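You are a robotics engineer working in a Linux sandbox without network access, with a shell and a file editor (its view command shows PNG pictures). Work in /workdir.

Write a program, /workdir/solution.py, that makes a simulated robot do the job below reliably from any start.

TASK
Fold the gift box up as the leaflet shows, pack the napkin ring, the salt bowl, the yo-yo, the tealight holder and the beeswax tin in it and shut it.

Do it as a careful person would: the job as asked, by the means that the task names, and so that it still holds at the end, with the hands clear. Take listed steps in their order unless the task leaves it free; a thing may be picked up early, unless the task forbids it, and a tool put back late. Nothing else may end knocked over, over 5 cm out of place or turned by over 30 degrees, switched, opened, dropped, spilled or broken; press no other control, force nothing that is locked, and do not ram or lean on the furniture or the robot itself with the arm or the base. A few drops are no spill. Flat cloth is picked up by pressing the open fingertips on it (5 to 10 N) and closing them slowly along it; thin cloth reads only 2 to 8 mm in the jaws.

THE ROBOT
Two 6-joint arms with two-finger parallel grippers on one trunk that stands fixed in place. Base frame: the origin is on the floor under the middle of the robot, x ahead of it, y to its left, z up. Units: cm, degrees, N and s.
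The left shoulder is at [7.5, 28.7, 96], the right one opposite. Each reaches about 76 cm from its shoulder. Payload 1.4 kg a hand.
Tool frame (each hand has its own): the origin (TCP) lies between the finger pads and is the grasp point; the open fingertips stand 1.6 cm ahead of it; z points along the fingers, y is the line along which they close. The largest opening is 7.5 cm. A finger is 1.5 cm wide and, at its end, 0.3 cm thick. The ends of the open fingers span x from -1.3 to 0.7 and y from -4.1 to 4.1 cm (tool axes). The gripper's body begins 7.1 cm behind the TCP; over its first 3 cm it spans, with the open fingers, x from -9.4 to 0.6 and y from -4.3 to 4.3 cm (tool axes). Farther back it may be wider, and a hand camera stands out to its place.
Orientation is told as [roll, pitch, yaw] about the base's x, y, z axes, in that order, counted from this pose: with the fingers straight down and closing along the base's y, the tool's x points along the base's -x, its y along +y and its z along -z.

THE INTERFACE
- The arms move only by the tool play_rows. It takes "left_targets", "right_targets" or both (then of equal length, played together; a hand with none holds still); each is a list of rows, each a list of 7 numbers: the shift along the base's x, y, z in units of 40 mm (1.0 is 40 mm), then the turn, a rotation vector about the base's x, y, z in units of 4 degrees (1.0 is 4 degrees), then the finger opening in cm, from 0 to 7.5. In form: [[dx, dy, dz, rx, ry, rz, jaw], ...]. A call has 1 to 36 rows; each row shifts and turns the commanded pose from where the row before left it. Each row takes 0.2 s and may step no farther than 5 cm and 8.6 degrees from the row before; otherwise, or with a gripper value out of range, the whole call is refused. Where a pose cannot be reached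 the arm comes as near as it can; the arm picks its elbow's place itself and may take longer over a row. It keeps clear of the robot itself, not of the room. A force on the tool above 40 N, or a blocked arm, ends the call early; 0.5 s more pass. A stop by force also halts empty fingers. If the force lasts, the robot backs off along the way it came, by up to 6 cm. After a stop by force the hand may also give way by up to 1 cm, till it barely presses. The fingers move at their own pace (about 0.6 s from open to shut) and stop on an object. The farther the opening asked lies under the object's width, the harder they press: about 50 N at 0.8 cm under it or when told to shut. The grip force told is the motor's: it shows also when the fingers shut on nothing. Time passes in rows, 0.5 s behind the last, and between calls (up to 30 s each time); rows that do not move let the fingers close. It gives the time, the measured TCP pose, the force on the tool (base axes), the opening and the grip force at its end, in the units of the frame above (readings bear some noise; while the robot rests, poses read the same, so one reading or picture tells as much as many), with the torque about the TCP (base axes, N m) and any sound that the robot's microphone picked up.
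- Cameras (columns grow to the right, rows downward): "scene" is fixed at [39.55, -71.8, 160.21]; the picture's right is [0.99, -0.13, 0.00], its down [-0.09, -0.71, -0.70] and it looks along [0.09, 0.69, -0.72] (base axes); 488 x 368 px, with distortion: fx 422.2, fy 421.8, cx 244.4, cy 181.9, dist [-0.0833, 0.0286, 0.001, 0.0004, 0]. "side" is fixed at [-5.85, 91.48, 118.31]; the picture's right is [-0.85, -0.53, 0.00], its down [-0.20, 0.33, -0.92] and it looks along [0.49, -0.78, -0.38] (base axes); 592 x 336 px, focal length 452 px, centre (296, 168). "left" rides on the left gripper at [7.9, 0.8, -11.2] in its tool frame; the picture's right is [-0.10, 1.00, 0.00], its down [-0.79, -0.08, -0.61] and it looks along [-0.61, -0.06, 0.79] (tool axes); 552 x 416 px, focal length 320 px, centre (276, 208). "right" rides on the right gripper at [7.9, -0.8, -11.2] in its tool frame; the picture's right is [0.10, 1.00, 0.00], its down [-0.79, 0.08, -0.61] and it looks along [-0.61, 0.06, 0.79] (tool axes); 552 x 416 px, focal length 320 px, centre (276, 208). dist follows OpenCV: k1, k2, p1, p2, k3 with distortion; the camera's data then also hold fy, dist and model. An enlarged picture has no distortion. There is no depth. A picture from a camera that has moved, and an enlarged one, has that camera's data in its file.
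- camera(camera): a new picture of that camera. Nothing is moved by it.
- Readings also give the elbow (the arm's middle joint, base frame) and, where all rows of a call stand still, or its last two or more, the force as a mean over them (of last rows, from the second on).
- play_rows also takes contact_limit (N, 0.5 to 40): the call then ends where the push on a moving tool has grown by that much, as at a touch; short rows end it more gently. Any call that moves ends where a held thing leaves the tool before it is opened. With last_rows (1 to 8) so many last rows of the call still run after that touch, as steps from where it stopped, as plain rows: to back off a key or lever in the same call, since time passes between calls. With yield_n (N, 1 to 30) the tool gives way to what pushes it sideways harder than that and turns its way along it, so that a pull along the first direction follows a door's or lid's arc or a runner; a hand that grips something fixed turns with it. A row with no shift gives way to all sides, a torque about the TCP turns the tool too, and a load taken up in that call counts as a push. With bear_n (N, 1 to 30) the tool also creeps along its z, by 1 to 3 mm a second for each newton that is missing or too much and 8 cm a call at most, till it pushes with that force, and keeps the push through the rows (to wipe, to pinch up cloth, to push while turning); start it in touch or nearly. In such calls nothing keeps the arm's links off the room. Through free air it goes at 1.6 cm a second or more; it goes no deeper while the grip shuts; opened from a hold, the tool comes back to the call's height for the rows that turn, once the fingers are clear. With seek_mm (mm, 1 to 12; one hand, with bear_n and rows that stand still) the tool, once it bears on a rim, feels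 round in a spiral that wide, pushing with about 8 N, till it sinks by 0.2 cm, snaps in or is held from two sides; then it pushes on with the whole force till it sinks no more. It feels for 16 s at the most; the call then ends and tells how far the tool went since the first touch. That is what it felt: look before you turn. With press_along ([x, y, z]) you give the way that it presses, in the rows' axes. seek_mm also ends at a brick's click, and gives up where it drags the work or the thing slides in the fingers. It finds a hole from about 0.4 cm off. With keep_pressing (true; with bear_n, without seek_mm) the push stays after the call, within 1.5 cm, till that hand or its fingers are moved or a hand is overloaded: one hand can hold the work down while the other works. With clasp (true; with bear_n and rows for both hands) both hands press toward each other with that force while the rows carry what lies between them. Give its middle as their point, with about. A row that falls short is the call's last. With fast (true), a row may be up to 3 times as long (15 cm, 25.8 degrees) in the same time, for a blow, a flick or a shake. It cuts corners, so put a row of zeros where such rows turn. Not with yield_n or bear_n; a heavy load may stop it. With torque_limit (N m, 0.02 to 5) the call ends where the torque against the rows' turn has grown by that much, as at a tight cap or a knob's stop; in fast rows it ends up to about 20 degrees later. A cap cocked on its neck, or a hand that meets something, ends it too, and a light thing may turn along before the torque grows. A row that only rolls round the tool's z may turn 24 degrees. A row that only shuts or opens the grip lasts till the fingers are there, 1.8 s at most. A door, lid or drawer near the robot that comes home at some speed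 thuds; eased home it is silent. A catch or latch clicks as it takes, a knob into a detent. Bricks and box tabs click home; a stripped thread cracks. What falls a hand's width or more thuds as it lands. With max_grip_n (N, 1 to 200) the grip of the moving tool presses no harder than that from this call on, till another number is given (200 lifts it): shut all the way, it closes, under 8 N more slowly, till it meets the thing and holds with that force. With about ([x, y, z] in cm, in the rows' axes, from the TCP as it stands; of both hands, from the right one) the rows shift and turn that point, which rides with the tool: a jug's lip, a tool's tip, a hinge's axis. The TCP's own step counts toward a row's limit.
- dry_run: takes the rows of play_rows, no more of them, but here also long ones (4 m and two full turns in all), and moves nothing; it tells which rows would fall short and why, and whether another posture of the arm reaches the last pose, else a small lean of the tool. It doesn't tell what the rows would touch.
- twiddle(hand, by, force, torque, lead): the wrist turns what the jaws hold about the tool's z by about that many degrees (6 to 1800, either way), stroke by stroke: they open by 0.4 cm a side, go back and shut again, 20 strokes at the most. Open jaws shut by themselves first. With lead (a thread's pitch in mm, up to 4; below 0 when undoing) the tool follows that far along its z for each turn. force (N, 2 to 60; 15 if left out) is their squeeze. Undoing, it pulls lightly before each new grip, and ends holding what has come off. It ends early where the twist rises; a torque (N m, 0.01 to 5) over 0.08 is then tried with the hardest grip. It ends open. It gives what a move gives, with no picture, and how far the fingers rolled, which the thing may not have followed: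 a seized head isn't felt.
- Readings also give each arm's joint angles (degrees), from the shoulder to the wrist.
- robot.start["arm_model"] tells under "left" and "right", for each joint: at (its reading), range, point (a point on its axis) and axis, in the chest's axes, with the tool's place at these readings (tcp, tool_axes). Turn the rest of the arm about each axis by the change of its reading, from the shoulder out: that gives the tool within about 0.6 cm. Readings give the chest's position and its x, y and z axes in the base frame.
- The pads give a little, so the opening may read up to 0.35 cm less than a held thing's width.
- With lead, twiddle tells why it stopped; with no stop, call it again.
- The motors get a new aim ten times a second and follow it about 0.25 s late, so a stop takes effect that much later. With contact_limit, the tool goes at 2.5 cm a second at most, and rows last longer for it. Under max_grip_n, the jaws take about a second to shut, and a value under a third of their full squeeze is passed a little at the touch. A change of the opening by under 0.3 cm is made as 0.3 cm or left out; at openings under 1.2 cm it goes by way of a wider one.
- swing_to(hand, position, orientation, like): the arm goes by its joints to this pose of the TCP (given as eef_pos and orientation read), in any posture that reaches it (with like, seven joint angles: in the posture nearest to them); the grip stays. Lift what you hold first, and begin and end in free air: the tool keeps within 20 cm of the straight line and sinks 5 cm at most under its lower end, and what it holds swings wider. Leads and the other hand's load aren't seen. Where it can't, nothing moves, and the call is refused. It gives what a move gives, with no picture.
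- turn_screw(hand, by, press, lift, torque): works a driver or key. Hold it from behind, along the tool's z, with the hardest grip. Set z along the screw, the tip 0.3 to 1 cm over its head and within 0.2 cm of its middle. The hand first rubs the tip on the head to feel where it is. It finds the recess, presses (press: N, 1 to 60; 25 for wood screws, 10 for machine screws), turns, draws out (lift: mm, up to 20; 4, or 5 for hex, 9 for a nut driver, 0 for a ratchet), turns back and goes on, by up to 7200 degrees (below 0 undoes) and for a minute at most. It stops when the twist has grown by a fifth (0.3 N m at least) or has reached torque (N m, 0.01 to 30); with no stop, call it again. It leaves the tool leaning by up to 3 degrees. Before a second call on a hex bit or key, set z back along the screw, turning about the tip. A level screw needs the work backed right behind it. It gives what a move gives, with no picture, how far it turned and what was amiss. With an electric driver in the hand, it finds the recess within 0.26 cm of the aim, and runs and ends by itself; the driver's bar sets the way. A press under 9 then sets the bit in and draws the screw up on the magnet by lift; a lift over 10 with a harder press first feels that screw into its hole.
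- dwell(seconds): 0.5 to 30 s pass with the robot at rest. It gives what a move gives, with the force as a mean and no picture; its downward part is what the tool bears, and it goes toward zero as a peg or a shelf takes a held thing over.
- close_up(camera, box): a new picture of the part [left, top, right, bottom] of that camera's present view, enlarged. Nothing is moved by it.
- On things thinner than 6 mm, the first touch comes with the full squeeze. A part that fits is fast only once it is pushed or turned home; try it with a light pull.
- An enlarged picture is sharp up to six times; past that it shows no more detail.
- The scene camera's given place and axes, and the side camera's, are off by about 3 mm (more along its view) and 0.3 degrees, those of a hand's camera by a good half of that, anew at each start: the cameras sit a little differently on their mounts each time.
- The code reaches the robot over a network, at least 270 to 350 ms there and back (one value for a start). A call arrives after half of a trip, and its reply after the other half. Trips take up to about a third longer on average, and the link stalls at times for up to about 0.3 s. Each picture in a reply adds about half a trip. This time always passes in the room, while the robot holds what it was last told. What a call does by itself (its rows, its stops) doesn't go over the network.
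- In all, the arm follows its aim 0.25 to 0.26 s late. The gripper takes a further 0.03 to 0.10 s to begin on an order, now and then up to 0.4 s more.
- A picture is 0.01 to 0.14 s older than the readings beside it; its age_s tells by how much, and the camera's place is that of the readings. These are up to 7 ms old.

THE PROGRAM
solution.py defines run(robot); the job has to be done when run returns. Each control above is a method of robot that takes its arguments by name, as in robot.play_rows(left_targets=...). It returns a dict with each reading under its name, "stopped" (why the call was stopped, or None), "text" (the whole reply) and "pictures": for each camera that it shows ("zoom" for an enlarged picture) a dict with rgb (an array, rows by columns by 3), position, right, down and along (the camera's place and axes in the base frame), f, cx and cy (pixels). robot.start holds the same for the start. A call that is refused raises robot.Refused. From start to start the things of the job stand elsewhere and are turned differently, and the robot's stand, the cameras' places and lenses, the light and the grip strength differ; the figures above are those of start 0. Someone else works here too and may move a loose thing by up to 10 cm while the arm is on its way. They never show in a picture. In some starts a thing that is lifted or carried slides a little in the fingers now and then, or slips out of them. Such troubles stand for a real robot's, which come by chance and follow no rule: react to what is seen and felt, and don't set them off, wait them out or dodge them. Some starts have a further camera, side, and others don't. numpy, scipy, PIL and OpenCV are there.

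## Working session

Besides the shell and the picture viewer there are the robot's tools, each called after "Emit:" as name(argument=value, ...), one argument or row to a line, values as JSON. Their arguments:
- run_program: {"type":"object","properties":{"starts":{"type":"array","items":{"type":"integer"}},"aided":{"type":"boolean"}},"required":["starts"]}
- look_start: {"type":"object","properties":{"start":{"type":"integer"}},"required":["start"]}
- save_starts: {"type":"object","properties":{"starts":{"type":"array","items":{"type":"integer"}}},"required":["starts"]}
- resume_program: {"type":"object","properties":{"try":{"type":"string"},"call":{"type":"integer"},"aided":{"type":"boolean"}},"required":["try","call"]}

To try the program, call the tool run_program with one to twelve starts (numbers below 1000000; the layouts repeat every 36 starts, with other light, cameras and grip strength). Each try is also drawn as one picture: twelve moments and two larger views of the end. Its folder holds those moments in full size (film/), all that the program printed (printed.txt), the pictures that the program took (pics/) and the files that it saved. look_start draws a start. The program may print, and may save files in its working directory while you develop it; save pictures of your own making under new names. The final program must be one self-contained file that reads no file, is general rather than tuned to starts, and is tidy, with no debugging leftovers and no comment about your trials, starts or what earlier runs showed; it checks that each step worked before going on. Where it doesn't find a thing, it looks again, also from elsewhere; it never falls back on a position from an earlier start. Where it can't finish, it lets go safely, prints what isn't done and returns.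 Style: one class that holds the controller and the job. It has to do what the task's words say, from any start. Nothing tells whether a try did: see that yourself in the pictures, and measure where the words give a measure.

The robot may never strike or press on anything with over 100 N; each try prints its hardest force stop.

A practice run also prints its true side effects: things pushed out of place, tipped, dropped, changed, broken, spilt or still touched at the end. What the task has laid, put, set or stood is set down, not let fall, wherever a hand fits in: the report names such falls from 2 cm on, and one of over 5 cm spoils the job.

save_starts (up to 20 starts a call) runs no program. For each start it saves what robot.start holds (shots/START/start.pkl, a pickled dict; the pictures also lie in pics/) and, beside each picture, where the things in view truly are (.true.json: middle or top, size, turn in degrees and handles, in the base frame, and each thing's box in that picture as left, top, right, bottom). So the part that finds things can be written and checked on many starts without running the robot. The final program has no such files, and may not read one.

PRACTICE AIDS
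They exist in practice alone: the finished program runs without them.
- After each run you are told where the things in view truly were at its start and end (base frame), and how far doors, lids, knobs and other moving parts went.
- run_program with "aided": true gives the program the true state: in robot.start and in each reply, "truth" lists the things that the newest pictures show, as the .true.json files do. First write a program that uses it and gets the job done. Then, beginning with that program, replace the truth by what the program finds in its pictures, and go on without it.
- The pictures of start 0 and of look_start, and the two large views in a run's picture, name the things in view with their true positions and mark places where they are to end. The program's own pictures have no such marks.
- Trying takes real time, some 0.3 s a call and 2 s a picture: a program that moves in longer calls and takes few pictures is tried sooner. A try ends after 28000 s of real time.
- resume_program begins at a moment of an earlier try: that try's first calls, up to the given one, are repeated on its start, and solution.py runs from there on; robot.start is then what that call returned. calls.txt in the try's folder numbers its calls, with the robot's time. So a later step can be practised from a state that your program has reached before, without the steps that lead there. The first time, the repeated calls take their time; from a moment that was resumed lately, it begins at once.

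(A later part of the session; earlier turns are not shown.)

```bash
cd /workdir; ls; wc -l src/*; cat mk2.py; cat mockall.sh; cat lg.sh
```

```text
dev
lg.sh
mk.sh
mk2.py
mock.py
mock2.py
mockall.sh
mont.py
pics
rect.py
runs
shots
showtruth.py
solution.py
src
start0
  368 src/1_geometry.py
  235 src/2_pictures.py
  302 src/3_control.py
  252 src/4_seeing.py
  133 src/5_gifts.py
  324 src/6_tray.py
  225 src/7_lid.py
   43 src/8_job.py
    4 src/9_run.py
 1886 total
"""mk2.py EXPERIMENT [RUN CALL]: builds solution.py from src/, the harness and an experiment; 'final' builds the real one."""
import sys,glob,pickle,zlib,base64
src=''.join(open(f).read() for f in sorted(glob.glob('/workdir/src/[1-9]*.py')))
if sys.argv[1]!='final':
    st=''
    if len(sys.argv)>2:
        f=glob.glob('/workdir/runs/%s/state_%s.pkl'%(sys.argv[2],sys.argv[3]))[0]; st=base64.b64encode(zlib.compress(pickle.dumps(pickle.load(open(f,'rb'))[0]))).decode(); src+='\nSTATE_FILE=%r\n'%f
    src+='\nSTATE=%r\n'%st+open('/workdir/dev/harness.py').read()+open('/workdir/dev/%s.py'%sys.argv[1]).read()
open('/workdir/solution.py','w').write(src); compile(src,'solution.py','exec')
#!/bin/bash
# mockall.sh starts...: runs the mock on a snapshot of solution.py; output in /tmp/mock/out_N.txt
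cp /workdir/solution.py /tmp/mock/snap.py; export SRC=/tmp/mock/snap.py G='TIGHT|rror|mock|PRINT|GAVE' OMP_NUM_THREADS=1 OPENBLAS_NUM_THREADS=1
echo "$@" | tr ' ' '\n' | xargs -P 2 -I{} sh -c 'python3 /workdir/mock2.py {} > /tmp/mock/out_{}.txt 2>&1; rm -f /tmp/mock/{}/view*'
for n in "$@"; do uniq /tmp/mock/out_$n.txt | cut -c1-${W:-170} | tail -${T:-6}; done
#!/bin/bash
# lg.sh [regex] [lines]: logs of all starts of the last run
cd /workdir; n=$(ls runs | tail -1 | cut -c1-3); for d in runs/${R:-$n}_*${S}; do echo "## $d $(tail -1 $d/calls.txt | cut -c1-30)"; grep -E "${1:-.}" $d/log.txt | cut -c1-${W:-200} | tail -${2:-60}; done; date +%H:%M
```

```bash
cd /workdir; cat src/1_geometry.py src/2_pictures.py
```

```text
"""Folds the gift box up from its flat blank, packs the five gifts in it and shuts it.

Lengths are in cm, angles in degrees, forces in N; poses are 4 x 4 matrices. The box frame lies
under the middle of the box's floor, with y toward the lid and z up.
"""
import contextlib
import itertools
import re
from types import SimpleNamespace

import cv2
import numpy as np
from scipy import ndimage
from scipy.optimize import least_squares, linear_sum_assignment
from scipy.spatial import cKDTree
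from scipy.spatial.transform import Rotation


# ---------------------------------------------------------------------------------- geometry

def sin(deg):
    return np.sin(np.radians(deg))


def cos(deg):
    return np.cos(np.radians(deg))


def atan2(y, x):
    return np.degrees(np.arctan2(y, x))


def norm(v):
    return np.linalg.norm(v, axis=-1)


def unit(v):
    return np.asarray(v, float) / (norm(v)[..., None] + 1e-12)


def spin(axis, deg):
    """Rotation about coordinate axis 0, 1 or 2; deg may be an array."""
    i, j = (axis + 1) % 3, (axis + 2) % 3
    R = np.zeros(np.shape(deg) + (3, 3))
    R[..., axis, axis] = 1
    R[..., i, i] = R[..., j, j] = cos(deg)
    R[..., j, i] = sin(deg)
    R[..., i, j] = -R[..., j, i]
    return R


def rx(deg):
    return spin(0, deg)


def ry(deg):
    return spin(1, deg)


def rz(deg):
    return spin(2, deg)


def from_vector(deg):
    return Rotation.from_rotvec(np.radians(deg)).as_matrix()


def to_vector(R):
    return np.degrees(Rotation.from_matrix(R).as_rotvec())


def pose(R=np.eye(3), p=(0, 0, 0)):
    M = np.zeros(np.broadcast_shapes(np.shape(R)[:-2], np.shape(p)[:-1]) + (4, 4))
    M[..., :3, :3], M[..., :3, 3], M[..., 3, 3] = R, p, 1
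    return M


def inv(M):
    return np.linalg.inv(M)


def apply(M, points):
    return (M[..., :3, :3] @ np.asarray(points, float)[..., None])[..., 0] + M[..., :3, 3]


def nudge(x):
    """The pose given by a shift and a rotation vector."""
    return pose(from_vector(x[3:6]), x[:3])


def offset(M):
    """The shift and the rotation vector of a pose."""
    return np.concatenate([M[..., :3, 3], to_vector(M[..., :3, :3])], -1)


def yaw_of(M):
    return atan2(M[1, 0], M[0, 0])


def axes(z, y):
    """The rotation with this z axis and a y axis as near as can be to the given one."""
    z = unit(z)
    x = unit(np.cross(y, z))
    return np.stack([x, np.cross(z, x), z], -1)


def pointing(azimuth, dip, roll):
    """Fingers toward the azimuth and dip below level; at roll 0 the hand's camera is on top."""
    return rz(azimuth) @ ry(dip) @ rx(roll) @ axes((1, 0, 0), (0, -1, 0))


def upright(flip, roll=0, pitch=0):
    """Fingers down and closing along x, then pitched about x and rolled about y."""
    return ry(roll) @ rx(pitch) @ axes((0, 0, -1), (flip, 0, 0))


def facing(hand, roll=0):
    """Fingers closing along x and slanting toward the other hand, so that both fit side by side."""
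    return upright(SIGN[hand], roll, -30 * SIGN[hand])


def segment_gap(a, b, c, d):
    """Distance between the segments ab and cd."""
    u, v, w = b - a, d - c, a - c
    uu, uv, vv, uw, vw = ((p * q).sum(-1) for p, q in ((u, u), (u, v), (v, v), (u, w), (v, w)))
    s = np.clip((uv * vw - vv * uw) / (uu * vv - uv * uv + 1e-9), 0, 1)
    t = np.clip((uv * s + vw) / (vv + 1e-9), 0, 1)
    s = np.clip((uv * t - uw) / (uu + 1e-9), 0, 1)
    return norm(w + s[..., None] * u - t[..., None] * v)


# ---------------------------------------------------------------------------------- the arms

HANDS = ('left', 'right')
OTHER = {'left': 'right', 'right': 'left'}
SIGN = {'left': 1, 'right': -1}
SHOULDER = {hand: np.array((5.99, 30 * g, 96)) for hand, g in SIGN.items()}
TABLE = 74.0
TIP = 1.35                                   # where the fingertips touch, ahead of the TCP
FINGERS_DOWN = np.diag([-1.0, 1, -1])
LOWEST = np.array([-148, -88, 22, -88, 2, -118.0])
HIGHEST = np.array([173, 118, 175, 88, 178, 118.0])
STIFFNESS = np.array([80, 80, 80, 10, 10, 10.0])                 # N m per radian
FRICTION_LAG = np.array([0.17, 0.36, 0.27, 0.21, 0.24, 0.24])    # how far each joint trails
MOUNT = {hand: pose(axes((-0.61, -0.06 * g, 0.791), (-0.787, -0.077 * g, -0.612)),
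                    (7.9, 0.8 * g, -11.25)) for hand, g in SIGN.items()}
# Calibration of one arm: 6 joint offsets, 4 sags under gravity, shoulder pose, camera mount.
USUAL_ERROR = np.r_[np.zeros(6), 0.06, 0.05, 0.45, 1.0, 0, 0, -0.2, 0, -1.3, 0, np.zeros(6)]
ERROR_SPREAD = np.r_[0.6, 1, 1, 2.5, 1.5, 3, 0.04, 0.1, 0.3, 0.4, 1, 0.5, 0.5, 0.2, 0.6, 0.2,
                     0.17, 0.17, 0.22, 0.17, 0.17, 0.17]
# Capsules round an arm: link, the two ends, radius. The last four are the fingers' edges.
CAPSULES = [(1, (0, 0, 0), (0, 0.4, 28.2), 7.4), (2, (0, 0, 6.6), (25.9, 0, 7.5), 3.7),
            (3, (-1, 0, 2), (7.3, 0, 7), 3.2), (3, (0.9, -1.1, 0.5), (0.9, 1.1, 0.5), 4.0),
            (6, (-4.5, 0, -16.8), (-4.5, 0, -13), 2.6), (6, (-1.2, 0, -13.8), (9.5, 0, -11.2), 0.6),
            (6, (-0.5, -4.8, -9), (-0.5, 4.8, -9), 0.5), (6, (-9, -4.6, -8.6), (-9, 4.6, -8.6), 0.3)]
CAPSULES += [(6, (0, 0, 1), (x, 2.3 * g, -5.8), 0.2) for g in (1, -1) for x in (0.6, -9)]
BASE_PLATE = np.array([list(itertools.product((x, x + 5), (y, y + 6), (79, 87)))
                       for x in (2, 7, 12) for y in range(-42, 42, 6)])
CAPSULE_LINK, CAPSULE_A, CAPSULE_B, RADIUS = map(np.array, zip(*CAPSULES))


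def links(hand, q):
    """Poses of the six links and of the tool at the joint angles q."""
    g = SIGN[hand]
    q = np.moveaxis(np.asarray(q, float), -1, 0)
    chain = [pose(rz(-g * q[0]), SHOULDER[hand])]
    for R, p in ((ry(q[1]), (2, 0, 0)), (ry(q[2] - 90), (0, 0, 26.4)), (ry(q[3]), (24.5, 0, 6)),
                 (rz(g * (q[4] - 90)), (7.4, 0, 0)), (rx(-g * q[5]), (0, 0, 0)),
                 (ry(90), (16.62, 0, -4.4))):
        chain.append(chain[-1] @ pose(R, p))
    return np.stack(chain, -3)


def tool(hand, q):
    return links(hand, q)[..., 6, :, :]


def joint_axes(hand, chain):
    g = SIGN[hand]
    local = np.array([(0, 0, -g), (0, 1, 0), (0, 1, 0), (0, 1, 0), (0, 0, g), (-g, 0, 0)], float)
    return (chain[..., :6, :3, :3] @ local[..., None])[..., 0]


def joints(hand, M):
    """Joint angles for a tool pose, and their least margin to a limit (below 0: out of reach)."""
    g = SIGN[hand]
    upper, fore = 26.4, np.hypot(24.5, 6)
    x, y, z = np.moveaxis(apply(M, (-4.4, 0, -16.62)) - SHOULDER[hand], -1, 0)
    turn = atan2(y, x)
    R = rz(-turn) @ M[..., :3, :3] @ ry(-90)
    swing = np.degrees(np.arcsin(np.clip(R[..., 1, 0], -1, 1)))
    dip = (atan2(-R[..., 2, 0], R[..., 0, 0]) + 90) % 360 - 90
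    R = rz(-swing) @ ry(-dip) @ R
    out, up = np.hypot(x, y) - 2 - 7.4 * cos(dip), z + 7.4 * sin(dip)
    reach = np.hypot(out, up)
    bend = np.degrees(np.arccos(np.clip((reach**2 - upper**2 - fore**2) / (2 * upper * fore), -1, 1)))
    lift = atan2(out, up) - atan2(fore * sin(bend), upper + fore * cos(bend))
    elbow = bend + atan2(6, 24.5)
    q = np.stack([-g * turn, lift, elbow, dip - lift - elbow + 90, 90 + g * swing,
                  -g * atan2(R[..., 2, 1], R[..., 1, 1])], -1)
    beyond = np.maximum(reach - upper - fore, 0)
    return q, np.minimum(q - LOWEST, HIGHEST - q).min(-1) - 8 * beyond


def bearing(hand, q, at, push):
    """The angles to command for the soft joints to stay at q while the point at pushes."""
    chain = links(hand, q)
    levers = np.cross(joint_axes(hand, chain), at[..., None, :] - chain[..., :6, :3, 3]) / 100
    return q + np.degrees((levers @ push[..., None])[..., 0] / STIFFNESS)


def true_tool(hand, q, error):
    """Where the tool really is when the motors read q, given the arm's calibration."""
    chain = links(hand, q)
    weights = np.array([1.3, 0.85, 0.5, 0.4, 0.8]) * 0.0981
    middles = apply(chain[..., 1:6, :, :], [(0, 0, 13), (12, 0, 5), (6, 0, 5), (0, 0, 0), (6, 0, 0)])
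    turn = joint_axes(hand, chain)
    bent = q + error[:6]
    for j in range(1, 5):
        lever = ((middles - chain[..., j, None, :3, 3]) * weights[:, None])[..., j - 1:, :].sum(-2)
        bent[..., j] += error[5 + j] * np.cross(lever, turn[..., j, :])[..., 2]
    return pose(p=SHOULDER[hand]) @ nudge(error[10:16]) @ pose(p=-SHOULDER[hand]) @ tool(hand, bent)


def true_camera(hand, q, error):
    return true_tool(hand, q, error) @ MOUNT[hand] @ nudge(error[16:])


def capsules(hand, q, width):
    """The two ends of each of the arm's capsules."""
    chain = links(hand, q)[..., CAPSULE_LINK, :, :]
    spread = np.outer([0] * 8 + [1, 1, -1, -1], (0, width / 2, 0))
    return apply(chain, CAPSULE_A + spread), apply(chain, CAPSULE_B + spread)


def body_gap(hand, a, b):
    """Clearance of an arm's capsules from the robot's body, and of its wrist from the shoulder's axis."""
    points = np.linspace(a[..., 2:, :], b[..., 2:, :], 9)
    beyond = np.stack([points[..., 0] - 16.3, abs(points[..., 2] - 82.85) - 3.45], -1)
    plate = (norm(np.maximum(beyond, 0)) + np.minimum(beyond.max(-1), 0)).min(0) - RADIUS[2:]
    mast = segment_gap(a, b, np.array((1.8, 0, 86)), np.array((1.8, 0, 150))) - RADIUS - 2
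    pedestal = segment_gap(a, b, SHOULDER[hand] - (0, 0, 10), SHOULDER[hand]) - RADIUS - 5.7
    upper = segment_gap(a, b, a[..., :1, :], b[..., :1, :]) - RADIUS - 4.8
    overhead = norm((a - SHOULDER[hand])[..., 3:4, :2]) - 6
    return np.concatenate([plate, mast[..., 1:], pedestal[..., 2:], upper[..., 3:], overhead], -1).min(-1)


def hand_gap(hand, M, width, points):
    """Clearance of the fingers, the gripper's body and its camera from a cloud of points."""
    local = (points - M[..., None, :3, 3]) @ M[..., :3, :3]
    x, y, z = np.moveaxis(local, -1, 0)
    back, out = TIP - z, abs(y) - width / 2
    finger = np.max([-out, 0.96 * (out - 0.3 - 0.27 * back), x - 0.6,
                     -0.77 * (x + 0.6 + 0.84 * back), -back, back - 8.7], 0)
    body = np.max([x - 0.6, -9.4 - x, abs(y) - 5.3, z + 7.1, -10.2 - z], 0)
    camera = norm(local - MOUNT[hand][:3, 3]) - 2
    return np.min([finger, body, camera], 0).min(-1)


# ----------------------------------------------------------------------------------- the box

THICKNESS = 0.3
WALL = 4.88
STANDING = 55                                # a side that has come up this far can be handled
FLANK = {-1: 'left', 1: 'right'}
END = {-1: 'front', 1: 'back'}


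def cut_panels():
    """For each panel: its parent, its hinge (a point, the axis, the way it folds), its outline."""
    def mirrored(*half):
        return list(half) + [(-x, y) for x, y in half[::-1]]

    panels = {
        'floor': (None, None, mirrored((9.15, -9.65), (9.15, 9.65))),
        'front': ('floor', (0, -9.65, 0, -1), mirrored((9.25, -14.57), (9.25, -9.65))),
        'top': ('front', (0, -14.57, 0, -1), mirrored((8.86, -15.24), (8.86, -14.57))),
        'inner': ('top', (0, -15.24, 0, -1), mirrored((8.58, -19.83), (8.86, -15.24))),
        'back': ('floor', (0, 9.65, 0, 1), mirrored((9.14, 9.65), (9.14, 14.55))),
        'lid': ('back', (0, 14.55, 0, 1), mirrored((8.74, 14.55), (8.74, 32.9))),
        'flap': ('lid', (0, 32.9, 0, 1), mirrored((8.22, 32.9), (7.04, 36.97)))}
    for g, flank in FLANK.items():
        for name, parent, hinge, outline in (
                ('side', 'floor', (9.15 * g, 0, 1, -g),
                 [(9.15, -9.33), (14.03, -9.33), (14.03, 9.33), (9.15, 9.33)]),
                ('front ear', f'{flank} side', (0, -9.33, 0, -1),
                 [(9.46, -9.33), (9.46, -15.21), (12.83, -15.21), (13.84, -13.19), (13.84, -9.33)]),
                ('back ear', f'{flank} side', (0, 9.33, 0, 1),
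                 [(13.84, 9.33), (13.84, 13.02), (12.84, 15.04), (9.45, 15.04), (9.45, 9.33)]),
                ('wing', 'lid', (8.7 * g, 0, 1, -g),
                 [(8.74, 15.18), (9.97, 15.64), (11.19, 16.83), (12.79, 19.66), (12.79, 30.66),
                  (8.74, 32.24)]),
                ('tab', 'inner', (0, 0, 0, 1),
                 [(3.3, -19.83), (3.5, -20.12), (6.5, -20.12), (6.7, -19.83)])):
            panels[f'{flank} {name}'] = (parent, hinge, [(g * x, y) for x, y in outline])
    return panels


def sample_panels():
    """Rows of (panel, x, y, ...) for the panels' corners, their edges (with direction), their faces."""
    corners, edges, faces = [], [], []
    for k, (_, _, outline) in enumerate(PANELS.values()):
        outline = np.array(outline, np.float32)
        corners += [(k, x, y, z) for x, y in outline for z in (0, THICKNESS)]
        for a, b in zip(outline, np.roll(outline, -1, 0)):
            count = int(norm(b - a) / 0.45)
            edges += [(k, *(a + (i + 0.5) / count * (b - a)), 0, *unit(b - a), 0) for i in range(count)]
        spans = [np.linspace(lo, hi, int((hi - lo) / 1.5) + 2)
                 for lo, hi in zip(outline.min(0), outline.max(0))]
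        faces += [(k, x, y, THICKNESS / 2) for x, y in itertools.product(*spans)
                  if cv2.pointPolygonTest(outline, (float(x), float(y)), True) > -0.5]
    return [(np.array(rows)[:, 0].astype(int), np.array(rows)[:, 1:]) for rows in (corners, edges, faces)]


PANELS = cut_panels()
TRAY = {name: 90 for name in PANELS if name.endswith(('side', 'ear', 'front', 'top', 'inner'))}
INDEX = {name: k for k, name in enumerate(PANELS)}
(CORNER_PANEL, CORNERS), (EDGE_PANEL, EDGES), (FACE_PANEL, FACES) = sample_panels()


def panel_poses(folds):
    """For each panel, the pose that takes it from the flat blank to its folded place."""
    poses = [np.eye(4)]
    for name, (parent, (x, y, axis, way), _) in list(PANELS.items())[1:]:
        R, pivot = spin(axis, way * folds.get(name, 0)), np.array((x, y, THICKNESS / 2))
        poses.append(poses[INDEX[parent]] @ pose(R, pivot - R @ pivot))
    return np.array(poses)


def on_table(x, y, yaw=0):
    return pose(rz(yaw), (x, y, TABLE))


def station(x, y, yaw, tilt=0):
    """The pose of the tray when it rests on its front edge, with that edge's middle at x, y."""
    return on_table(x, y, yaw) @ pose(rx(tilt)) @ pose(p=(0, 9.8, 0))


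def box_points(box, folds):
    return apply(box @ panel_poses(folds)[FACE_PANEL], FACES)


# --------------------------------------------------------------------------------- the gifts

def turned(*profile):
    return np.array([(r * cos(a), r * sin(a), z) for r, z in profile for a in range(0, 360, 20)])


# For each gift, in the order of packing: its width, the hull of what shows against the table, its
# looks and how much they vary. Looks are the logs of red over green, of green over blue and of
# green, all taken against the table's colour, and the area covered.
GIFTS = {
    'napkin ring': dict(width=4.5, hull=turned((2.1, 0), (2.3, 1.2), (2.1, 2.4)),
                        looks=(0.38, 0.35, -0.13, 23), vary=(0.09, 0.08, 0.2, 9)),
    'tealight holder': dict(width=5.4, square=True,
                            hull=np.array(list(itertools.product((-2.7, 2.7), (-2.7, 2.7), (0, 2.4)))),
                            looks=(0.04, 0.13, 0.55, 41), vary=(0.05, 0.1, 0.18, 6)),
    'salt bowl': dict(width=5.25, hull=turned((1.9, 0), (2.55, 1.2), (2.65, 2.3)),
                      looks=(0.2, 0.4, 0.1, 33), vary=(0.05, 0.08, 0.2, 6)),
    'yo-yo': dict(width=5.2, hull=turned((2.1, 0), (2.6, 0.4), (2.6, 2), (2.1, 2.4)),
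                  looks=(0.65, 0.18, -0.08, 31), vary=(0.14, 0.08, 0.2, 7)),
    'beeswax tin': dict(width=5.0, hull=turned((2.45, 2)),
                        looks=(0.03, 0.45, 0.7, 21), vary=(0.07, 0.33, 0.25, 5))}


def unlikeness(looks, name):
    """Under about 3 where a thing of these looks may be this gift."""
    return norm((looks - GIFTS[name]['looks']) / GIFTS[name]['vary'])

# ---------------------------------------------------------------------------------- pictures
# A view is a dict: rgb, the camera's pose and lens, clear (pixels that no arm hides) and card
# (how card-like each pixel is, 0 to 1).

CELL = 0.5                                   # the table is mapped on a grid of this pitch
GRID = np.stack(np.meshgrid(np.arange(0, 95, CELL), np.arange(-65, 95, CELL), indexing='ij'), -1)
ON_TABLE = (3, 3, 0.2, 0.4, 0.4, 8)          # how far the pose of a box that lies flat may be off
HAND_LENS = dict(rgb=np.zeros((416, 552)), f=320, centre=(276, 208))


def pixels(view, points):
    """Where points, given in the camera's own axes, lie in its picture."""
    return points[..., :2] / np.maximum(points[..., 2:], 1) * view['f'] + view['centre']


def sample(image, uv):
    return cv2.remap(image, uv.astype(np.float32), None, cv2.INTER_LINEAR)


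def from_above(view, image, height=0.0):
    """An image laid onto the grid at this height over the table, and which cells it shows."""
    points = apply(inv(view['pose']), np.insert(GRID, 2, TABLE + height, -1))
    uv = pixels(view, points)
    shown = (sample(view['clear'], uv) > 0.99) & (points[..., 2] > 1)
    return sample(image.astype(np.float32), uv), shown


def draw(view, solids):
    """The silhouette of convex solids, each given by its corners in the camera's axes."""
    mask = np.zeros(view['rgb'].shape[:2], np.uint8)
    for corners in solids:
        hull = cv2.convexHull(np.round(pixels(view, corners) * 16).astype(np.int32))
        cv2.fillConvexPoly(mask, hull, 1, cv2.LINE_8, 4)
    return mask


def draw_box(view, poses):
    corners = apply((inv(view['pose']) @ poses)[CORNER_PANEL], CORNERS)
    return draw(view, [corners[CORNER_PANEL == k] for k in range(len(PANELS))])


def grown(mask, radius):
    disc = cv2.getStructuringElement(cv2.MORPH_ELLIPSE, (2 * radius + 1,) * 2)
    return cv2.dilate(mask.astype(np.uint8), disc) > 0


def climb(score, x, steps, scales):
    """Pattern search: step each parameter up and down, ever more finely, while the score grows."""
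    best = score(x)
    for scale in scales:
        better = True
        while better:
            better = False
            for i, way in itertools.product(np.flatnonzero(steps), (1, -1)):
                trial = x.copy()
                trial[i] += way * scale * steps[i]
                value = score(trial)
                if value > best:
                    best, x, better = value, trial, True
    return x


def match_outline(view, poses, reach):
    """Looks across the model's outline for the card's true edge, up to reach pixels away.

    Gives the edge points for which one was found (panel, place on the panel, normal in the picture,
    place found in the picture) and the panels of all that were looked for.
    """
    to_camera = (inv(view['pose']) @ poses)[EDGE_PANEL]
    low, high = EDGES[:, :3], EDGES[:, :3] + (0, 0, THICKNESS)
    uv_low, uv_high, ahead = (pixels(view, apply(to_camera, p))
                              for p in (low, high, low + 0.01 * EDGES[:, 3:]))
    normal = unit(ahead - uv_low) @ ((0, 1), (-1, 0))
    normal = np.vstack([normal, -normal])
    both = np.tile(np.arange(len(EDGES)), 2)
    upper = ((uv_high - uv_low)[both] * normal).sum(1, keepdims=True) > 0
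    local, uv = np.where(upper, high[both], low[both]), np.where(upper, uv_high[both], uv_low[both])

    def across(image, steps):
        return sample(image, uv[:, None] + np.asarray(steps)[:, None] * normal[:, None])

    covered = across(draw_box(view, poses).astype(np.float32), (-3, 2, 4, 7))
    outer = ((covered[:, 0] > 0.5) & (covered[:, 1:].max(1) < 0.3)
             & (across(view['clear'], (-reach - 2, 0, reach + 2)).min(1) > 0.99))
    steps = np.arange(-reach - 2.5, reach + 2.6, 0.5)
    colour, card = across(view['rgb'], steps), across(view['card'], steps)
    slope = norm(colour[:, 2:-6] - colour[:, 6:-2])
    fall, steps = card[:, :-8] - card[:, 8:], steps[4:-4]
    k = 1 + np.argmax((slope * fall * (1 - 0.4 * abs(steps) / reach))[:, 1:-1], 1)
    rows = np.arange(len(k))
    a, b, c = (slope[rows, k + i] for i in (-1, 0, 1))
    shift = steps[k] + 0.5 * np.clip(0.5 * (a - c) / np.minimum(a - 2 * b + c, -1e-6), -1, 1)
    found = outer & (fall[rows, k] > 0.3)
    panels = EDGE_PANEL[both]
    return [v[found] for v in (panels, local, normal, uv + shift[:, None] * normal)], panels[outer]


def fit_box(views, box, folds, spread, free=()):
    """Fits the box's pose and the free folds to the card seen in the views.

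    spread tells how far the pose may be off (shifts and turns); free maps a fold to its possible
    range. Gives the pose and its weights, the folds, the share of the outline that fits, and the
    panels whose outline doesn't.
    """
    free = dict(free)
    start = np.r_[np.zeros(6), [folds.get(name, 0) for name in free]]
    spread = np.r_[spread, np.full(len(free), 30)]
    steps = np.r_[1, 1, 0, 0, 0, 2.5, np.full(len(free), 5)]
    bounds = np.transpose([(-np.inf, np.inf)] * 6 + list(free.values())) + [[-7], [7]]
    weights = [(view['card'] - 0.5) * view['clear'] for view in views]

    def model(x):
        return box @ nudge(x) @ panel_poses({**folds, **dict(zip(free, x[6:]))})

    def cover(x):
        poses = model(x)
        inside = sum(w[draw_box(view, poses) > 0].sum() for view, w in zip(views, weights))
        return inside - 10 * np.sum(((x - start) / spread) ** 2)

    def misfit(x, matches, reach):
        poses, gaps = model(x), []
        for view, (panel, local, normal, uv) in zip(views, matches):
            points = apply((inv(view['pose']) @ poses)[panel], local)
            gaps.append(((pixels(view, points) - uv) * normal).sum(1))
        gaps = np.concatenate(gaps) * 4 / reach
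        return reach * np.r_[np.sign(gaps) * np.sqrt(np.log1p(gaps**2)) / 4, (x - start) / spread]

    def refine(x):
        x = np.clip(climb(cover, x, steps, (1, 0.5, 0.25)), bounds[0] + 1, bounds[1] - 1)
        for reach in (10, 6, 3, 2):
            matches, sought = zip(*(match_outline(view, model(x), reach) for view in views))
            result = least_squares(misfit, x, bounds=bounds, x_scale='jac', max_nfev=15, args=(matches, reach))
            x = result.x
        fitting = np.concatenate([match[0] for match in matches])[abs(result.fun[:-len(x)]) < 1.2]
        fitting, sought = (np.bincount(v, minlength=len(PANELS)) for v in (fitting, np.concatenate(sought)))
        return SimpleNamespace(
            box=box @ nudge(x), folds=dict(zip(free, x[6:])), cover=cover(x),
            share=fitting.sum() / max(sought.sum(), 60),
            weight=np.linalg.cholesky((result.jac.T @ result.jac)[:6, :6] / max(fitting.sum(), 100)).T,
            amiss=[name for name, k in INDEX.items() if k and sought[k] > 3 * fitting[k] + 9])

    # A panel can throw nearly the same silhouette at two angles, so the runners-up are refined too.
    best, rivals = climb(cover, start, steps * (np.arange(len(start)) < 6), (2, 1, 0.5)), []
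    for i, (least, most) in enumerate(free.values(), 6):
        trials = np.array([np.r_[best[:i], angle, best[i + 1:]] for angle in np.arange(least, most + 1, 5)])
        scores = np.array([cover(x) for x in trials])
        best, *others = sorted(trials[scores == ndimage.maximum_filter(scores, 3)], key=cover, reverse=True)
        rivals += others[:1]
    return max(map(refine, [best, *rivals]), key=lambda fit: fit.share + fit.cover / 9000)


def table_and_card(view):
    """The colours of the table and of the card, from a view that shows both."""
    colours, shown = from_above(view, view['rgb'])
    colours = colours[shown & (abs(GRID - (45, 12)) < (15, 43)).all(-1)]
    if len(colours) < 500:
        return None
    table = np.median(colours[colours[:, 0] <= np.percentile(colours[:, 0], 15)], 0)
    warmth = colours[:, 0] - colours[:, 2] * table[0] / table[2]
    card = np.median(colours[warmth >= np.percentile(warmth, 90)], 0)
    for _ in range(3):
        darker = norm(colours - table) < norm(colours - card)
        if darker.all() or not darker.any():
            return None
        table, card = np.median(colours[darker], 0), np.median(colours[~darker], 0)
    return (table, card) if card[0] - card[2] * table[0] / table[2] > 15 else None


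def search_box(views, folds, yaws):
    """The place on the table, and the one of these turns, at which the box's plan best matches the card in the views."""
    plans = [from_above(view, view['card'] - 0.5, THICKNESS) for view in views]
    evidence = sum(card * shown for card, shown in plans) / np.maximum(sum(s for _, s in plans), 1)
    evidence = np.pad(cv2.blur(evidence.astype(np.float32), (3, 3))[::2, ::2], 42)
    corners, found = apply(panel_poses(folds)[CORNER_PANEL], CORNERS), []
    for yaw in yaws:
        cells = np.round(((corners @ rz(yaw).T)[:, 1::-1] / (2 * CELL) + 42) * 16).astype(np.int32)
        plan = np.zeros((85, 85), np.uint8)
        for k in range(len(PANELS)):
            cv2.fillConvexPoly(plan, cv2.convexHull(cells[CORNER_PANEL == k]), 1, cv2.LINE_8, 4)
        pattern = (2.0 * plan - grown(plan, 4)).astype(np.float32)
        _, score, _, (j, i) = cv2.minMaxLoc(cv2.matchTemplate(evidence, pattern, cv2.TM_CCORR))
        found.append((score, *GRID[2 * i, 2 * j], yaw))
    return on_table(*max(found)[1:])


def not_table(view):
    """For each pixel, 0 to 1: how surely it is warmer or brighter than the table."""
    brightness = (view['rgb'][..., 0] - view['table'][0]) / (view['tan'][0] - view['table'][0])
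    return np.maximum(view['card'], np.clip(4 * brightness - 2.1, 0, 1))


def near_edge(views, ignored):
    """The x at which the table begins: it is bluer than the floor beside it."""
    steps = []
    for view, mask in zip(views, ignored):
        plan, shown = from_above({**view, 'clear': view['clear'] * ~mask}, np.log(view['rgb'] + 1))
        tint = np.where(shown, plan[..., 1] - plan[..., 2], np.nan)
        steps.append(np.roll(tint, 2, 0) - np.roll(tint, -2, 0))
    steps, xs = np.clip(np.hstack(steps), -0.08, 0.08), GRID[:, 0, 0]
    contrast = np.nansum(steps, 1) / (np.isfinite(steps).sum(1) + 20) * (abs(xs - 28) < 15)
    return xs[np.argmax(ndimage.gaussian_filter(contrast, 1))]


def spot_things(view, ignored):
    """The places and looks of gift-sized things that stand on the table, outside ignored pixels."""
    things, shown = from_above(view, not_table(view) * ~ignored, 1.4)
    colours = from_above(view, view['rgb'], 1.4)[0]
    things = (things > 0.5) & shown
    green = np.diff(np.log((colours + 1) / view['table']), 2)[..., 0] < -0.2
    gaps = ndimage.label(~things)[0]
    depth = CELL * ndimage.distance_transform_edt(things | (np.bincount(gaps.ravel())[gaps] < 50))
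    depth = ndimage.gaussian_filter(depth, 0.8) * (abs(GRID - (46, 5)) < (32, 60)).all(-1)
    found = []
    for i, j in np.argwhere((depth == ndimage.maximum_filter(depth, 11)) & (abs(depth - 2.4) < 1)):
        away = norm(GRID - GRID[i, j])
        around = (abs(away - 5) < 0.7) & shown
        if shown[away < 2.4].all() and shown[away < 3.6].mean() > 0.85 and around.any() and (things | green)[around].mean() < 0.35:
            colour = np.log(colours[things & (away < 2.6)].mean(0) / view['table'])
            area = np.sum(things & (away < 4.2)) * CELL**2
            found.append((GRID[i, j], np.r_[-np.diff(colour), colour[1], area]))
    return found


def fit_gift(view, ignored, name, near):
    """The pose of a gift that stands near this place, from its silhouette."""
    weight = (not_table(view) - 0.5) * view['clear'] * ~ignored

    def cover(x):
        return weight[draw(view, [apply(inv(view['pose']) @ on_table(*x), GIFTS[name]['hull'])]) > 0].sum()

    square = 'square' in GIFTS[name]
    x = max((np.r_[near, yaw] for yaw in range(0, 90, 10 if square else 90)), key=cover)
    return on_table(*climb(cover, x, np.array((1, 1, 12 * square)), (0.5, 0.2, 0.07)))
```

```bash
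cd /workdir; cat src/3_control.py
```

```text
Key = dict


class GiftBoxJob:
    """The controller of both arms, and the job.

    A hand moves from key to key. A key may give, in self.frame: at or by (where the tip is to be),
    R (the tool's axes) and push (a force to bear with); also tip (x on the fingertip, and which
    finger: -1, 1, or 0 for midway), width (the opening) and squeeze (how far under it the jaws are
    sent); and its pace: speed (cm a row), turn (degrees a row) and rows (the least number).
    """

    def __init__(self, robot):
        self.robot = robot
        self.reply = robot.start
        self.frame = np.eye(4)
        self.error = {hand: USUAL_ERROR.copy() for hand in HANDS}
        self.command = {hand: self.reading(hand) for hand in HANDS}
        self.aim, self.sent, self.posture = {}, {}, {}
        self.heading = {hand: np.zeros(6) for hand in HANDS}
        self.heard = []
        for hand in HANDS:
            self.adopt(hand)
        self.colours = {}
        self.box = None
        self.folds = {}
        self.gifts = {}
        self.packed = set()
        self.carrier = None
        self.tray_held = False
        self.bare = self.edge = None
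        self.backdrop = np.array(list(itertools.product([52], range(-24, 57, 3), range(74, 105, 3))))

    # -------------------------------------------------------------------------------- moving

    def reading(self, hand):
        turn = Rotation.from_euler('xyz', self.reply[hand + '_orientation'], degrees=True)
        return pose(turn.as_matrix() @ FINGERS_DOWN, self.reply[hand + '_eef_pos'])

    def angles(self, hand):
        return joints(hand, self.reading(hand))[0]

    def opening(self, hand):
        return float(np.clip(self.reply[hand + '_gripper_width'], 0, 7.5))

    def place_of(self, hand):
        return true_tool(hand, self.angles(hand), self.error[hand])

    def adopt(self, hand):
        """Takes where the hand is as where it is meant to be; a grip is kept."""
        width = self.opening(hand)
        squeeze = 1.3 * (self.reply[hand + '_gripper_force'] > 4)
        self.aim[hand] = dict(pose=self.place_of(hand), width=width, squeeze=squeeze, tip=(0, 0), push=np.zeros(3))
        self.posture[hand] = self.angles(hand)
        self.sent[hand] = (self.reading(hand), max(width - squeeze, 0))

    def motor_angles(self, hand, wanted):
        """What the motors have to read for the tool truly to be at the wanted pose."""
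        asked = wanted
        for _ in range(3):
            got = true_tool(hand, joints(hand, asked)[0], self.error[hand])
            asked = pose(wanted[..., :3, :3] @ inv(got[..., :3, :3]) @ asked[..., :3, :3],
                         (asked + wanted - got)[..., :3, 3])
        return joints(hand, asked)

    @staticmethod
    def tip_point(tip, width):
        return np.array((tip[0], tip[1] * width / 2, TIP))

    def resolve(self, aim, key):
        """The aim that a key leads to from the given one."""
        new = {**aim, **{name: key[name] for name in ('width', 'squeeze', 'tip') if name in key}}
        turn = self.frame[:3, :3]
        R = turn @ key['R'] if 'R' in key else aim['pose'][:3, :3]
        at = apply(aim['pose'], self.tip_point(new['tip'], aim['width'])) + turn @ key.get('by', (0, 0, 0))
        if 'at' in key:
            at = apply(self.frame, key['at'])
        new['pose'] = pose(R, at - R @ self.tip_point(new['tip'], new['width']))
        if 'push' in key:
            new['push'] = turn @ key['push']
        return new

    @staticmethod
    def rows_needed(start, end, key):
        step = offset(inv(start['pose']) @ end['pose'])
        return int(np.ceil(max(norm(step[:3]) / key.get('speed', 2), norm(step[3:]) / key.get('turn', 6),
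                               norm(end['push'] - start['push']) / 3, key.get('rows', 1)) - 1e-6))

    def target(self, hand, start, end, share):
        """The pose and opening to command this far between two aims.

        The soft joints are led by what the push will bend them and by what friction holds back.
        """
        def mix(a, b):
            return a + share * (b - a)

        tips = [self.tip_point(end['tip'], aim['width']) for aim in (start, end)]
        R = start['pose'][:3, :3]
        R = R @ from_vector(share * to_vector(R.T @ end['pose'][:3, :3]))
        at = mix(apply(start['pose'], tips[0]), apply(end['pose'], tips[1]))
        q, margin = self.motor_angles(hand, pose(R, at - R @ mix(*tips)))
        if margin < -15:
            raise RuntimeError(f"the {hand} hand can't reach")
        q = np.clip(bearing(hand, q, at, mix(start['push'], end['push'])), LOWEST, HIGHEST)
        self.heading[hand] = np.clip(self.heading[hand] + (q - self.posture[hand]) / 0.08, -1, 1)
        self.posture[hand] = q
        jaw = float(np.clip(mix(start['width'], end['width']) - end['squeeze'], 0, 7.5))
        if abs(jaw - self.sent[hand][1]) < 0.299 and 0 < jaw < 7.5:
            jaw = self.sent[hand][1]
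        self.sent[hand] = (tool(hand, q + FRICTION_LAG * self.heading[hand]), jaw)
        return self.sent[hand]

    def row(self, hand, goal, jaw):
        """The row that takes the commanded pose to the goal, rounded as the robot rounds it."""
        now = self.command[hand]
        shift, turn = goal[:3, 3] - now[:3, 3], to_vector(goal[:3, :3] @ now[:3, :3].T)
        shift = np.round(shift * 4.9 / max(norm(shift), 4.9), 2)
        turn = np.round(turn * 8.4 / max(norm(turn), 8.4), 1)
        self.command[hand] = pose(from_vector(turn) @ now[:3, :3], now[:3, 3] + shift)
        return np.r_[shift / 4, turn / 4, jaw].tolist()

    def send(self, targets, **limits):
        """Makes one call; tells why it was stopped or fell short, if it did."""
        rows = {hand + '_targets': [self.row(hand, *t) for t in targets[hand]] for hand in targets}
        self.reply = self.robot.play_rows(**rows, **limits)
        self.heard += re.findall(r'\w+', str(self.reply.get('heard') or ''))
        trouble = self.reply['stopped']
        for hand in HANDS:
            if self.reply['stopped'] or f'{hand} hand out of reach' in self.reply['text']:
                short = offset(inv(self.command[hand]) @ self.reading(hand))
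                self.command[hand] = self.reading(hand)
                if norm(short[:3]) > 2.5 or norm(short[3:]) > 10:
                    trouble = trouble or f'the {hand} hand falls short'
        return trouble

    def play(self, targets, **limits):
        """Plays the targets, call by call. Card slipping from the jaws is no reason to stop."""
        done, count = 0, len(next(iter(targets.values())))
        while done < count:
            stopped = self.send({hand: targets[hand][done:done + 36] for hand in targets}, **limits)
            if not stopped:
                done += 36
                continue
            if 'left the tool' not in stopped:
                raise RuntimeError(stopped.split(';')[0])
            row = re.search(r'row (\d+)', stopped)
            done += max(int(row[1]) - 1, 1) if row else 1
            for idle in set(HANDS) - set(targets):
                self.send({idle: [self.sent[idle]]})

    def move_both(self, paths, hold=0, **limits):
        """Moves the hands through their lists of keys in step, then holds for so many rows."""
        targets = {hand: [] for hand in paths}
        try:
            for keys in itertools.zip_longest(*paths.values(), fillvalue={}):
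                ends = {hand: self.resolve(self.aim[hand], key) for hand, key in zip(paths, keys)}
                count = max(self.rows_needed(self.aim[h], ends[h], key) for h, key in zip(paths, keys))
                for hand, i in itertools.product(paths, range(1, count + 1)):
                    targets[hand].append(self.target(hand, self.aim[hand], ends[hand], i / count))
                self.aim.update(ends)
            self.play({hand: rows + rows[-1:] * hold for hand, rows in targets.items()}, **limits)
        except (RuntimeError, self.robot.Refused):
            for hand in HANDS:
                self.adopt(hand)
            raise

    def move(self, hand, *keys, **options):
        self.move_both({hand: keys}, **options)

    def wait(self, seconds):
        self.reply = self.robot.dwell(seconds=seconds)

    def touch_down(self, hand, at, force):
        """Sets the tip down gently from above, then bears on it."""
        self.move(hand, Key(at=np.add(at, (0, 0, 1))), Key(by=(0, 0, -1.2), speed=0.4),
                  Key(at=at, push=(0, 0, -force)))

    def let_go(self, hand):
        """Eases off, opens a little and withdraws upward."""
        up = self.frame[2, :3]
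        width = self.opening(hand)
        self.tray_held &= hand == 'left'
        self.move(hand, Key(push=(0, 0, 0)), Key(by=0.3 * up),
                  Key(tip=(0, 0), width=min(width + 3, 7.5), squeeze=0, rows=3), Key(by=7 * up))

    def free_hands(self):
        """Sets down whatever is held, lets go of it and withdraws."""
        for hand in HANDS:
            with contextlib.suppress(RuntimeError, self.robot.Refused):
                if self.aim[hand]['squeeze'] and self.carrier == hand:
                    self.frame = np.eye(4)
                    height = self.place_of(hand)[2, 3] - TABLE - TIP
                    self.move(hand, Key(by=(0, 0, 0.5 - height), speed=0.4), contact_limit=6)
                elif hand == 'right' and self.tray_held:
                    self.bring_tray(*self.last_station(), 0)
            with contextlib.suppress(RuntimeError, self.robot.Refused):
                q = joints(hand, self.place_of(hand))[0]
                if self.clearance(hand, q[None], self.opening(hand), self.obstacles())[0, 1:3].min() < 2:
                    self.let_go(hand)
        self.carrier = None

    def obstacles(self):
        """A cloud of points on all that stands on the table."""
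        rim = np.array([(3 * cos(a), 3 * sin(a), 2.5) for a in range(0, 360, 45)] + [(0, 0, 2.5)])
        clouds = [self.backdrop] + [apply(place, rim) for place in self.gifts.values()]
        return np.vstack(clouds if self.box is None else clouds + [box_points(self.box, self.folds)])

    def clearance(self, hand, q, width, points):
        """For each posture, its gaps to the robot's body, the table, the points and the other arm."""
        a, b = capsules(hand, q, width)
        other = OTHER[hand]
        c, d = capsules(other, joints(other, self.aim[other]['pose'])[0], self.opening(other))
        arms = segment_gap(a[:, :, None], b[:, :, None], c, d) - RADIUS[:, None] - RADIUS
        thin = points[::4]
        wrist = segment_gap(a[:, 1:6, None], b[:, 1:6, None], thin, thin) - RADIUS[1:6, None]
        things = np.minimum(wrist.min((1, 2)), hand_gap(hand, tool(hand, q), width, points))
        table = (np.minimum(a, b)[..., 2] - RADIUS).min(1) - TABLE
        return np.stack([body_gap(hand, a, b), table, things, arms.min((1, 2))], 1)

    def plan(self, hand, start, goal, width):
        """A list of postures that leads clear of everything from the start to the goal."""
        points = self.obstacles()
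        ends = self.clearance(hand, np.array([start, goal]), width, points)
        needed = np.minimum(ends.min(0) - 0.3, (2.5, 5.5, 2, 3.5))

        def line(a, b, step):
            return np.linspace(a, b, int(abs(b - a).max() / step) + 2)

        def free(a, b):
            return all((self.clearance(hand, line(a, b, step), width, points) >= needed).all()
                       for step in (15, 2.5))

        def nearest(tree, q):
            return min(tree, key=lambda branch: norm(branch[-1] - q))

        random = np.random.default_rng(0)
        trees, way = ([[start]], [[goal]]), [start, goal] if free(start, goal) else None
        for i in range(0 if way else 2500):
            guess = (start + goal) / 2 + random.normal(size=6) * min(10 + i, 50)
            guess = np.clip(guess, LOWEST + 9, HIGHEST - 9)
            branch = nearest(trees[i % 2], guess)
            guess = branch[-1] + (guess - branch[-1]) * 20 / max(abs(guess - branch[-1]).max(), 20)
            if free(branch[-1], guess):
                trees[i % 2].append(branch + [guess])
                meeting = nearest(trees[1 - i % 2], guess)
                if free(meeting[-1], guess):
                    way = (branch + [guess] + meeting[::-1])[::-1 if i % 2 else 1]
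                    break
        if not way:
            raise RuntimeError(f'the {hand} arm finds no free way')
        postures = []
        while len(way) > 1:
            j = next(j for j in range(len(way) - 1, 0, -1) if j == 1 or free(way[0], way[j]))
            postures += list(line(way[0], way[j], 6)[1:])
            way = way[j:]
        return postures

    def travel(self, hand, key):
        """Takes the hand through free air to a key."""
        aim, goal = self.aim[hand], self.resolve(self.aim[hand], key)
        end, margin = joints(hand, goal['pose'])
        if margin < -4:
            raise RuntimeError(f"the {hand} hand can't reach")
        way = self.plan(hand, joints(hand, aim['pose'])[0], end, aim['width'])
        keys = [Key(R=M[:3, :3], at=apply(M, (0, 0, TIP)), tip=(0, 0), speed=4.5, turn=8.3)
                for M in inv(self.frame) @ tool(hand, np.array(way))]
        self.move(hand, *keys[:-1], Key(keys[-1], rows=3), key)
        asked = self.sent[hand][0]
        astray = offset(inv(asked) @ self.reading(hand))
        if norm(astray[:3]) > 0.9 or norm(astray[3:]) > 2:
            turn = Rotation.from_matrix(asked[:3, :3] @ FINGERS_DOWN).as_euler('xyz', degrees=True)
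            self.reply = self.robot.swing_to(hand=hand, position=asked[:3, 3].tolist(),
                                             orientation=turn.tolist(),
                                             like=np.insert(self.posture[hand], 2, 0).tolist())
            self.command[hand] = asked

    def take_posture(self, hand, q, **jaws):
        M = inv(self.frame) @ tool(hand, q)
        self.travel(hand, Key(R=M[:3, :3], at=apply(M, (0, 0, TIP)), tip=(0, 0), **jaws))

    def park(self, hand):
        """Takes the arm out of the other one's way."""
        rest = np.array((-35.0, 5, 90, 65, 90, 0))
        if abs(joints(hand, self.aim[hand]['pose'])[0] - rest).max() > 10:
            self.take_posture(hand, rest)

    def ease(self, hand, keys):
        """How much room the arm has at the tightest of these keys; the fingers may touch things."""
        aims = list(itertools.accumulate(keys, self.resolve, initial=self.aim[hand]))[1:]
        poses = np.array([aim['pose'] for aim in aims])
        q, margin = joints(hand, poses)
        if margin.min() < -5:
            return margin.min() / 4
        a, b = capsules(hand, q, aims[0]['width'])
        points = self.obstacles()[::2]
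        things = segment_gap(a[:, 1:6, None], b[:, 1:6, None], points, points) - RADIUS[1:6, None]
        table = np.minimum(a, b)[:, :6, 2] - RADIUS[:6] - TABLE
        q, margin = self.motor_angles(hand, poses)
        q = np.r_[q, bearing(hand, q, poses[:, :3, 3], np.array([aim['push'] for aim in aims]))]
        body = body_gap(hand, *capsules(hand, q, aims[0]['width']))
        return min(margin.min() / 4, body.min() - 0.7, things.min(), table.min())
```

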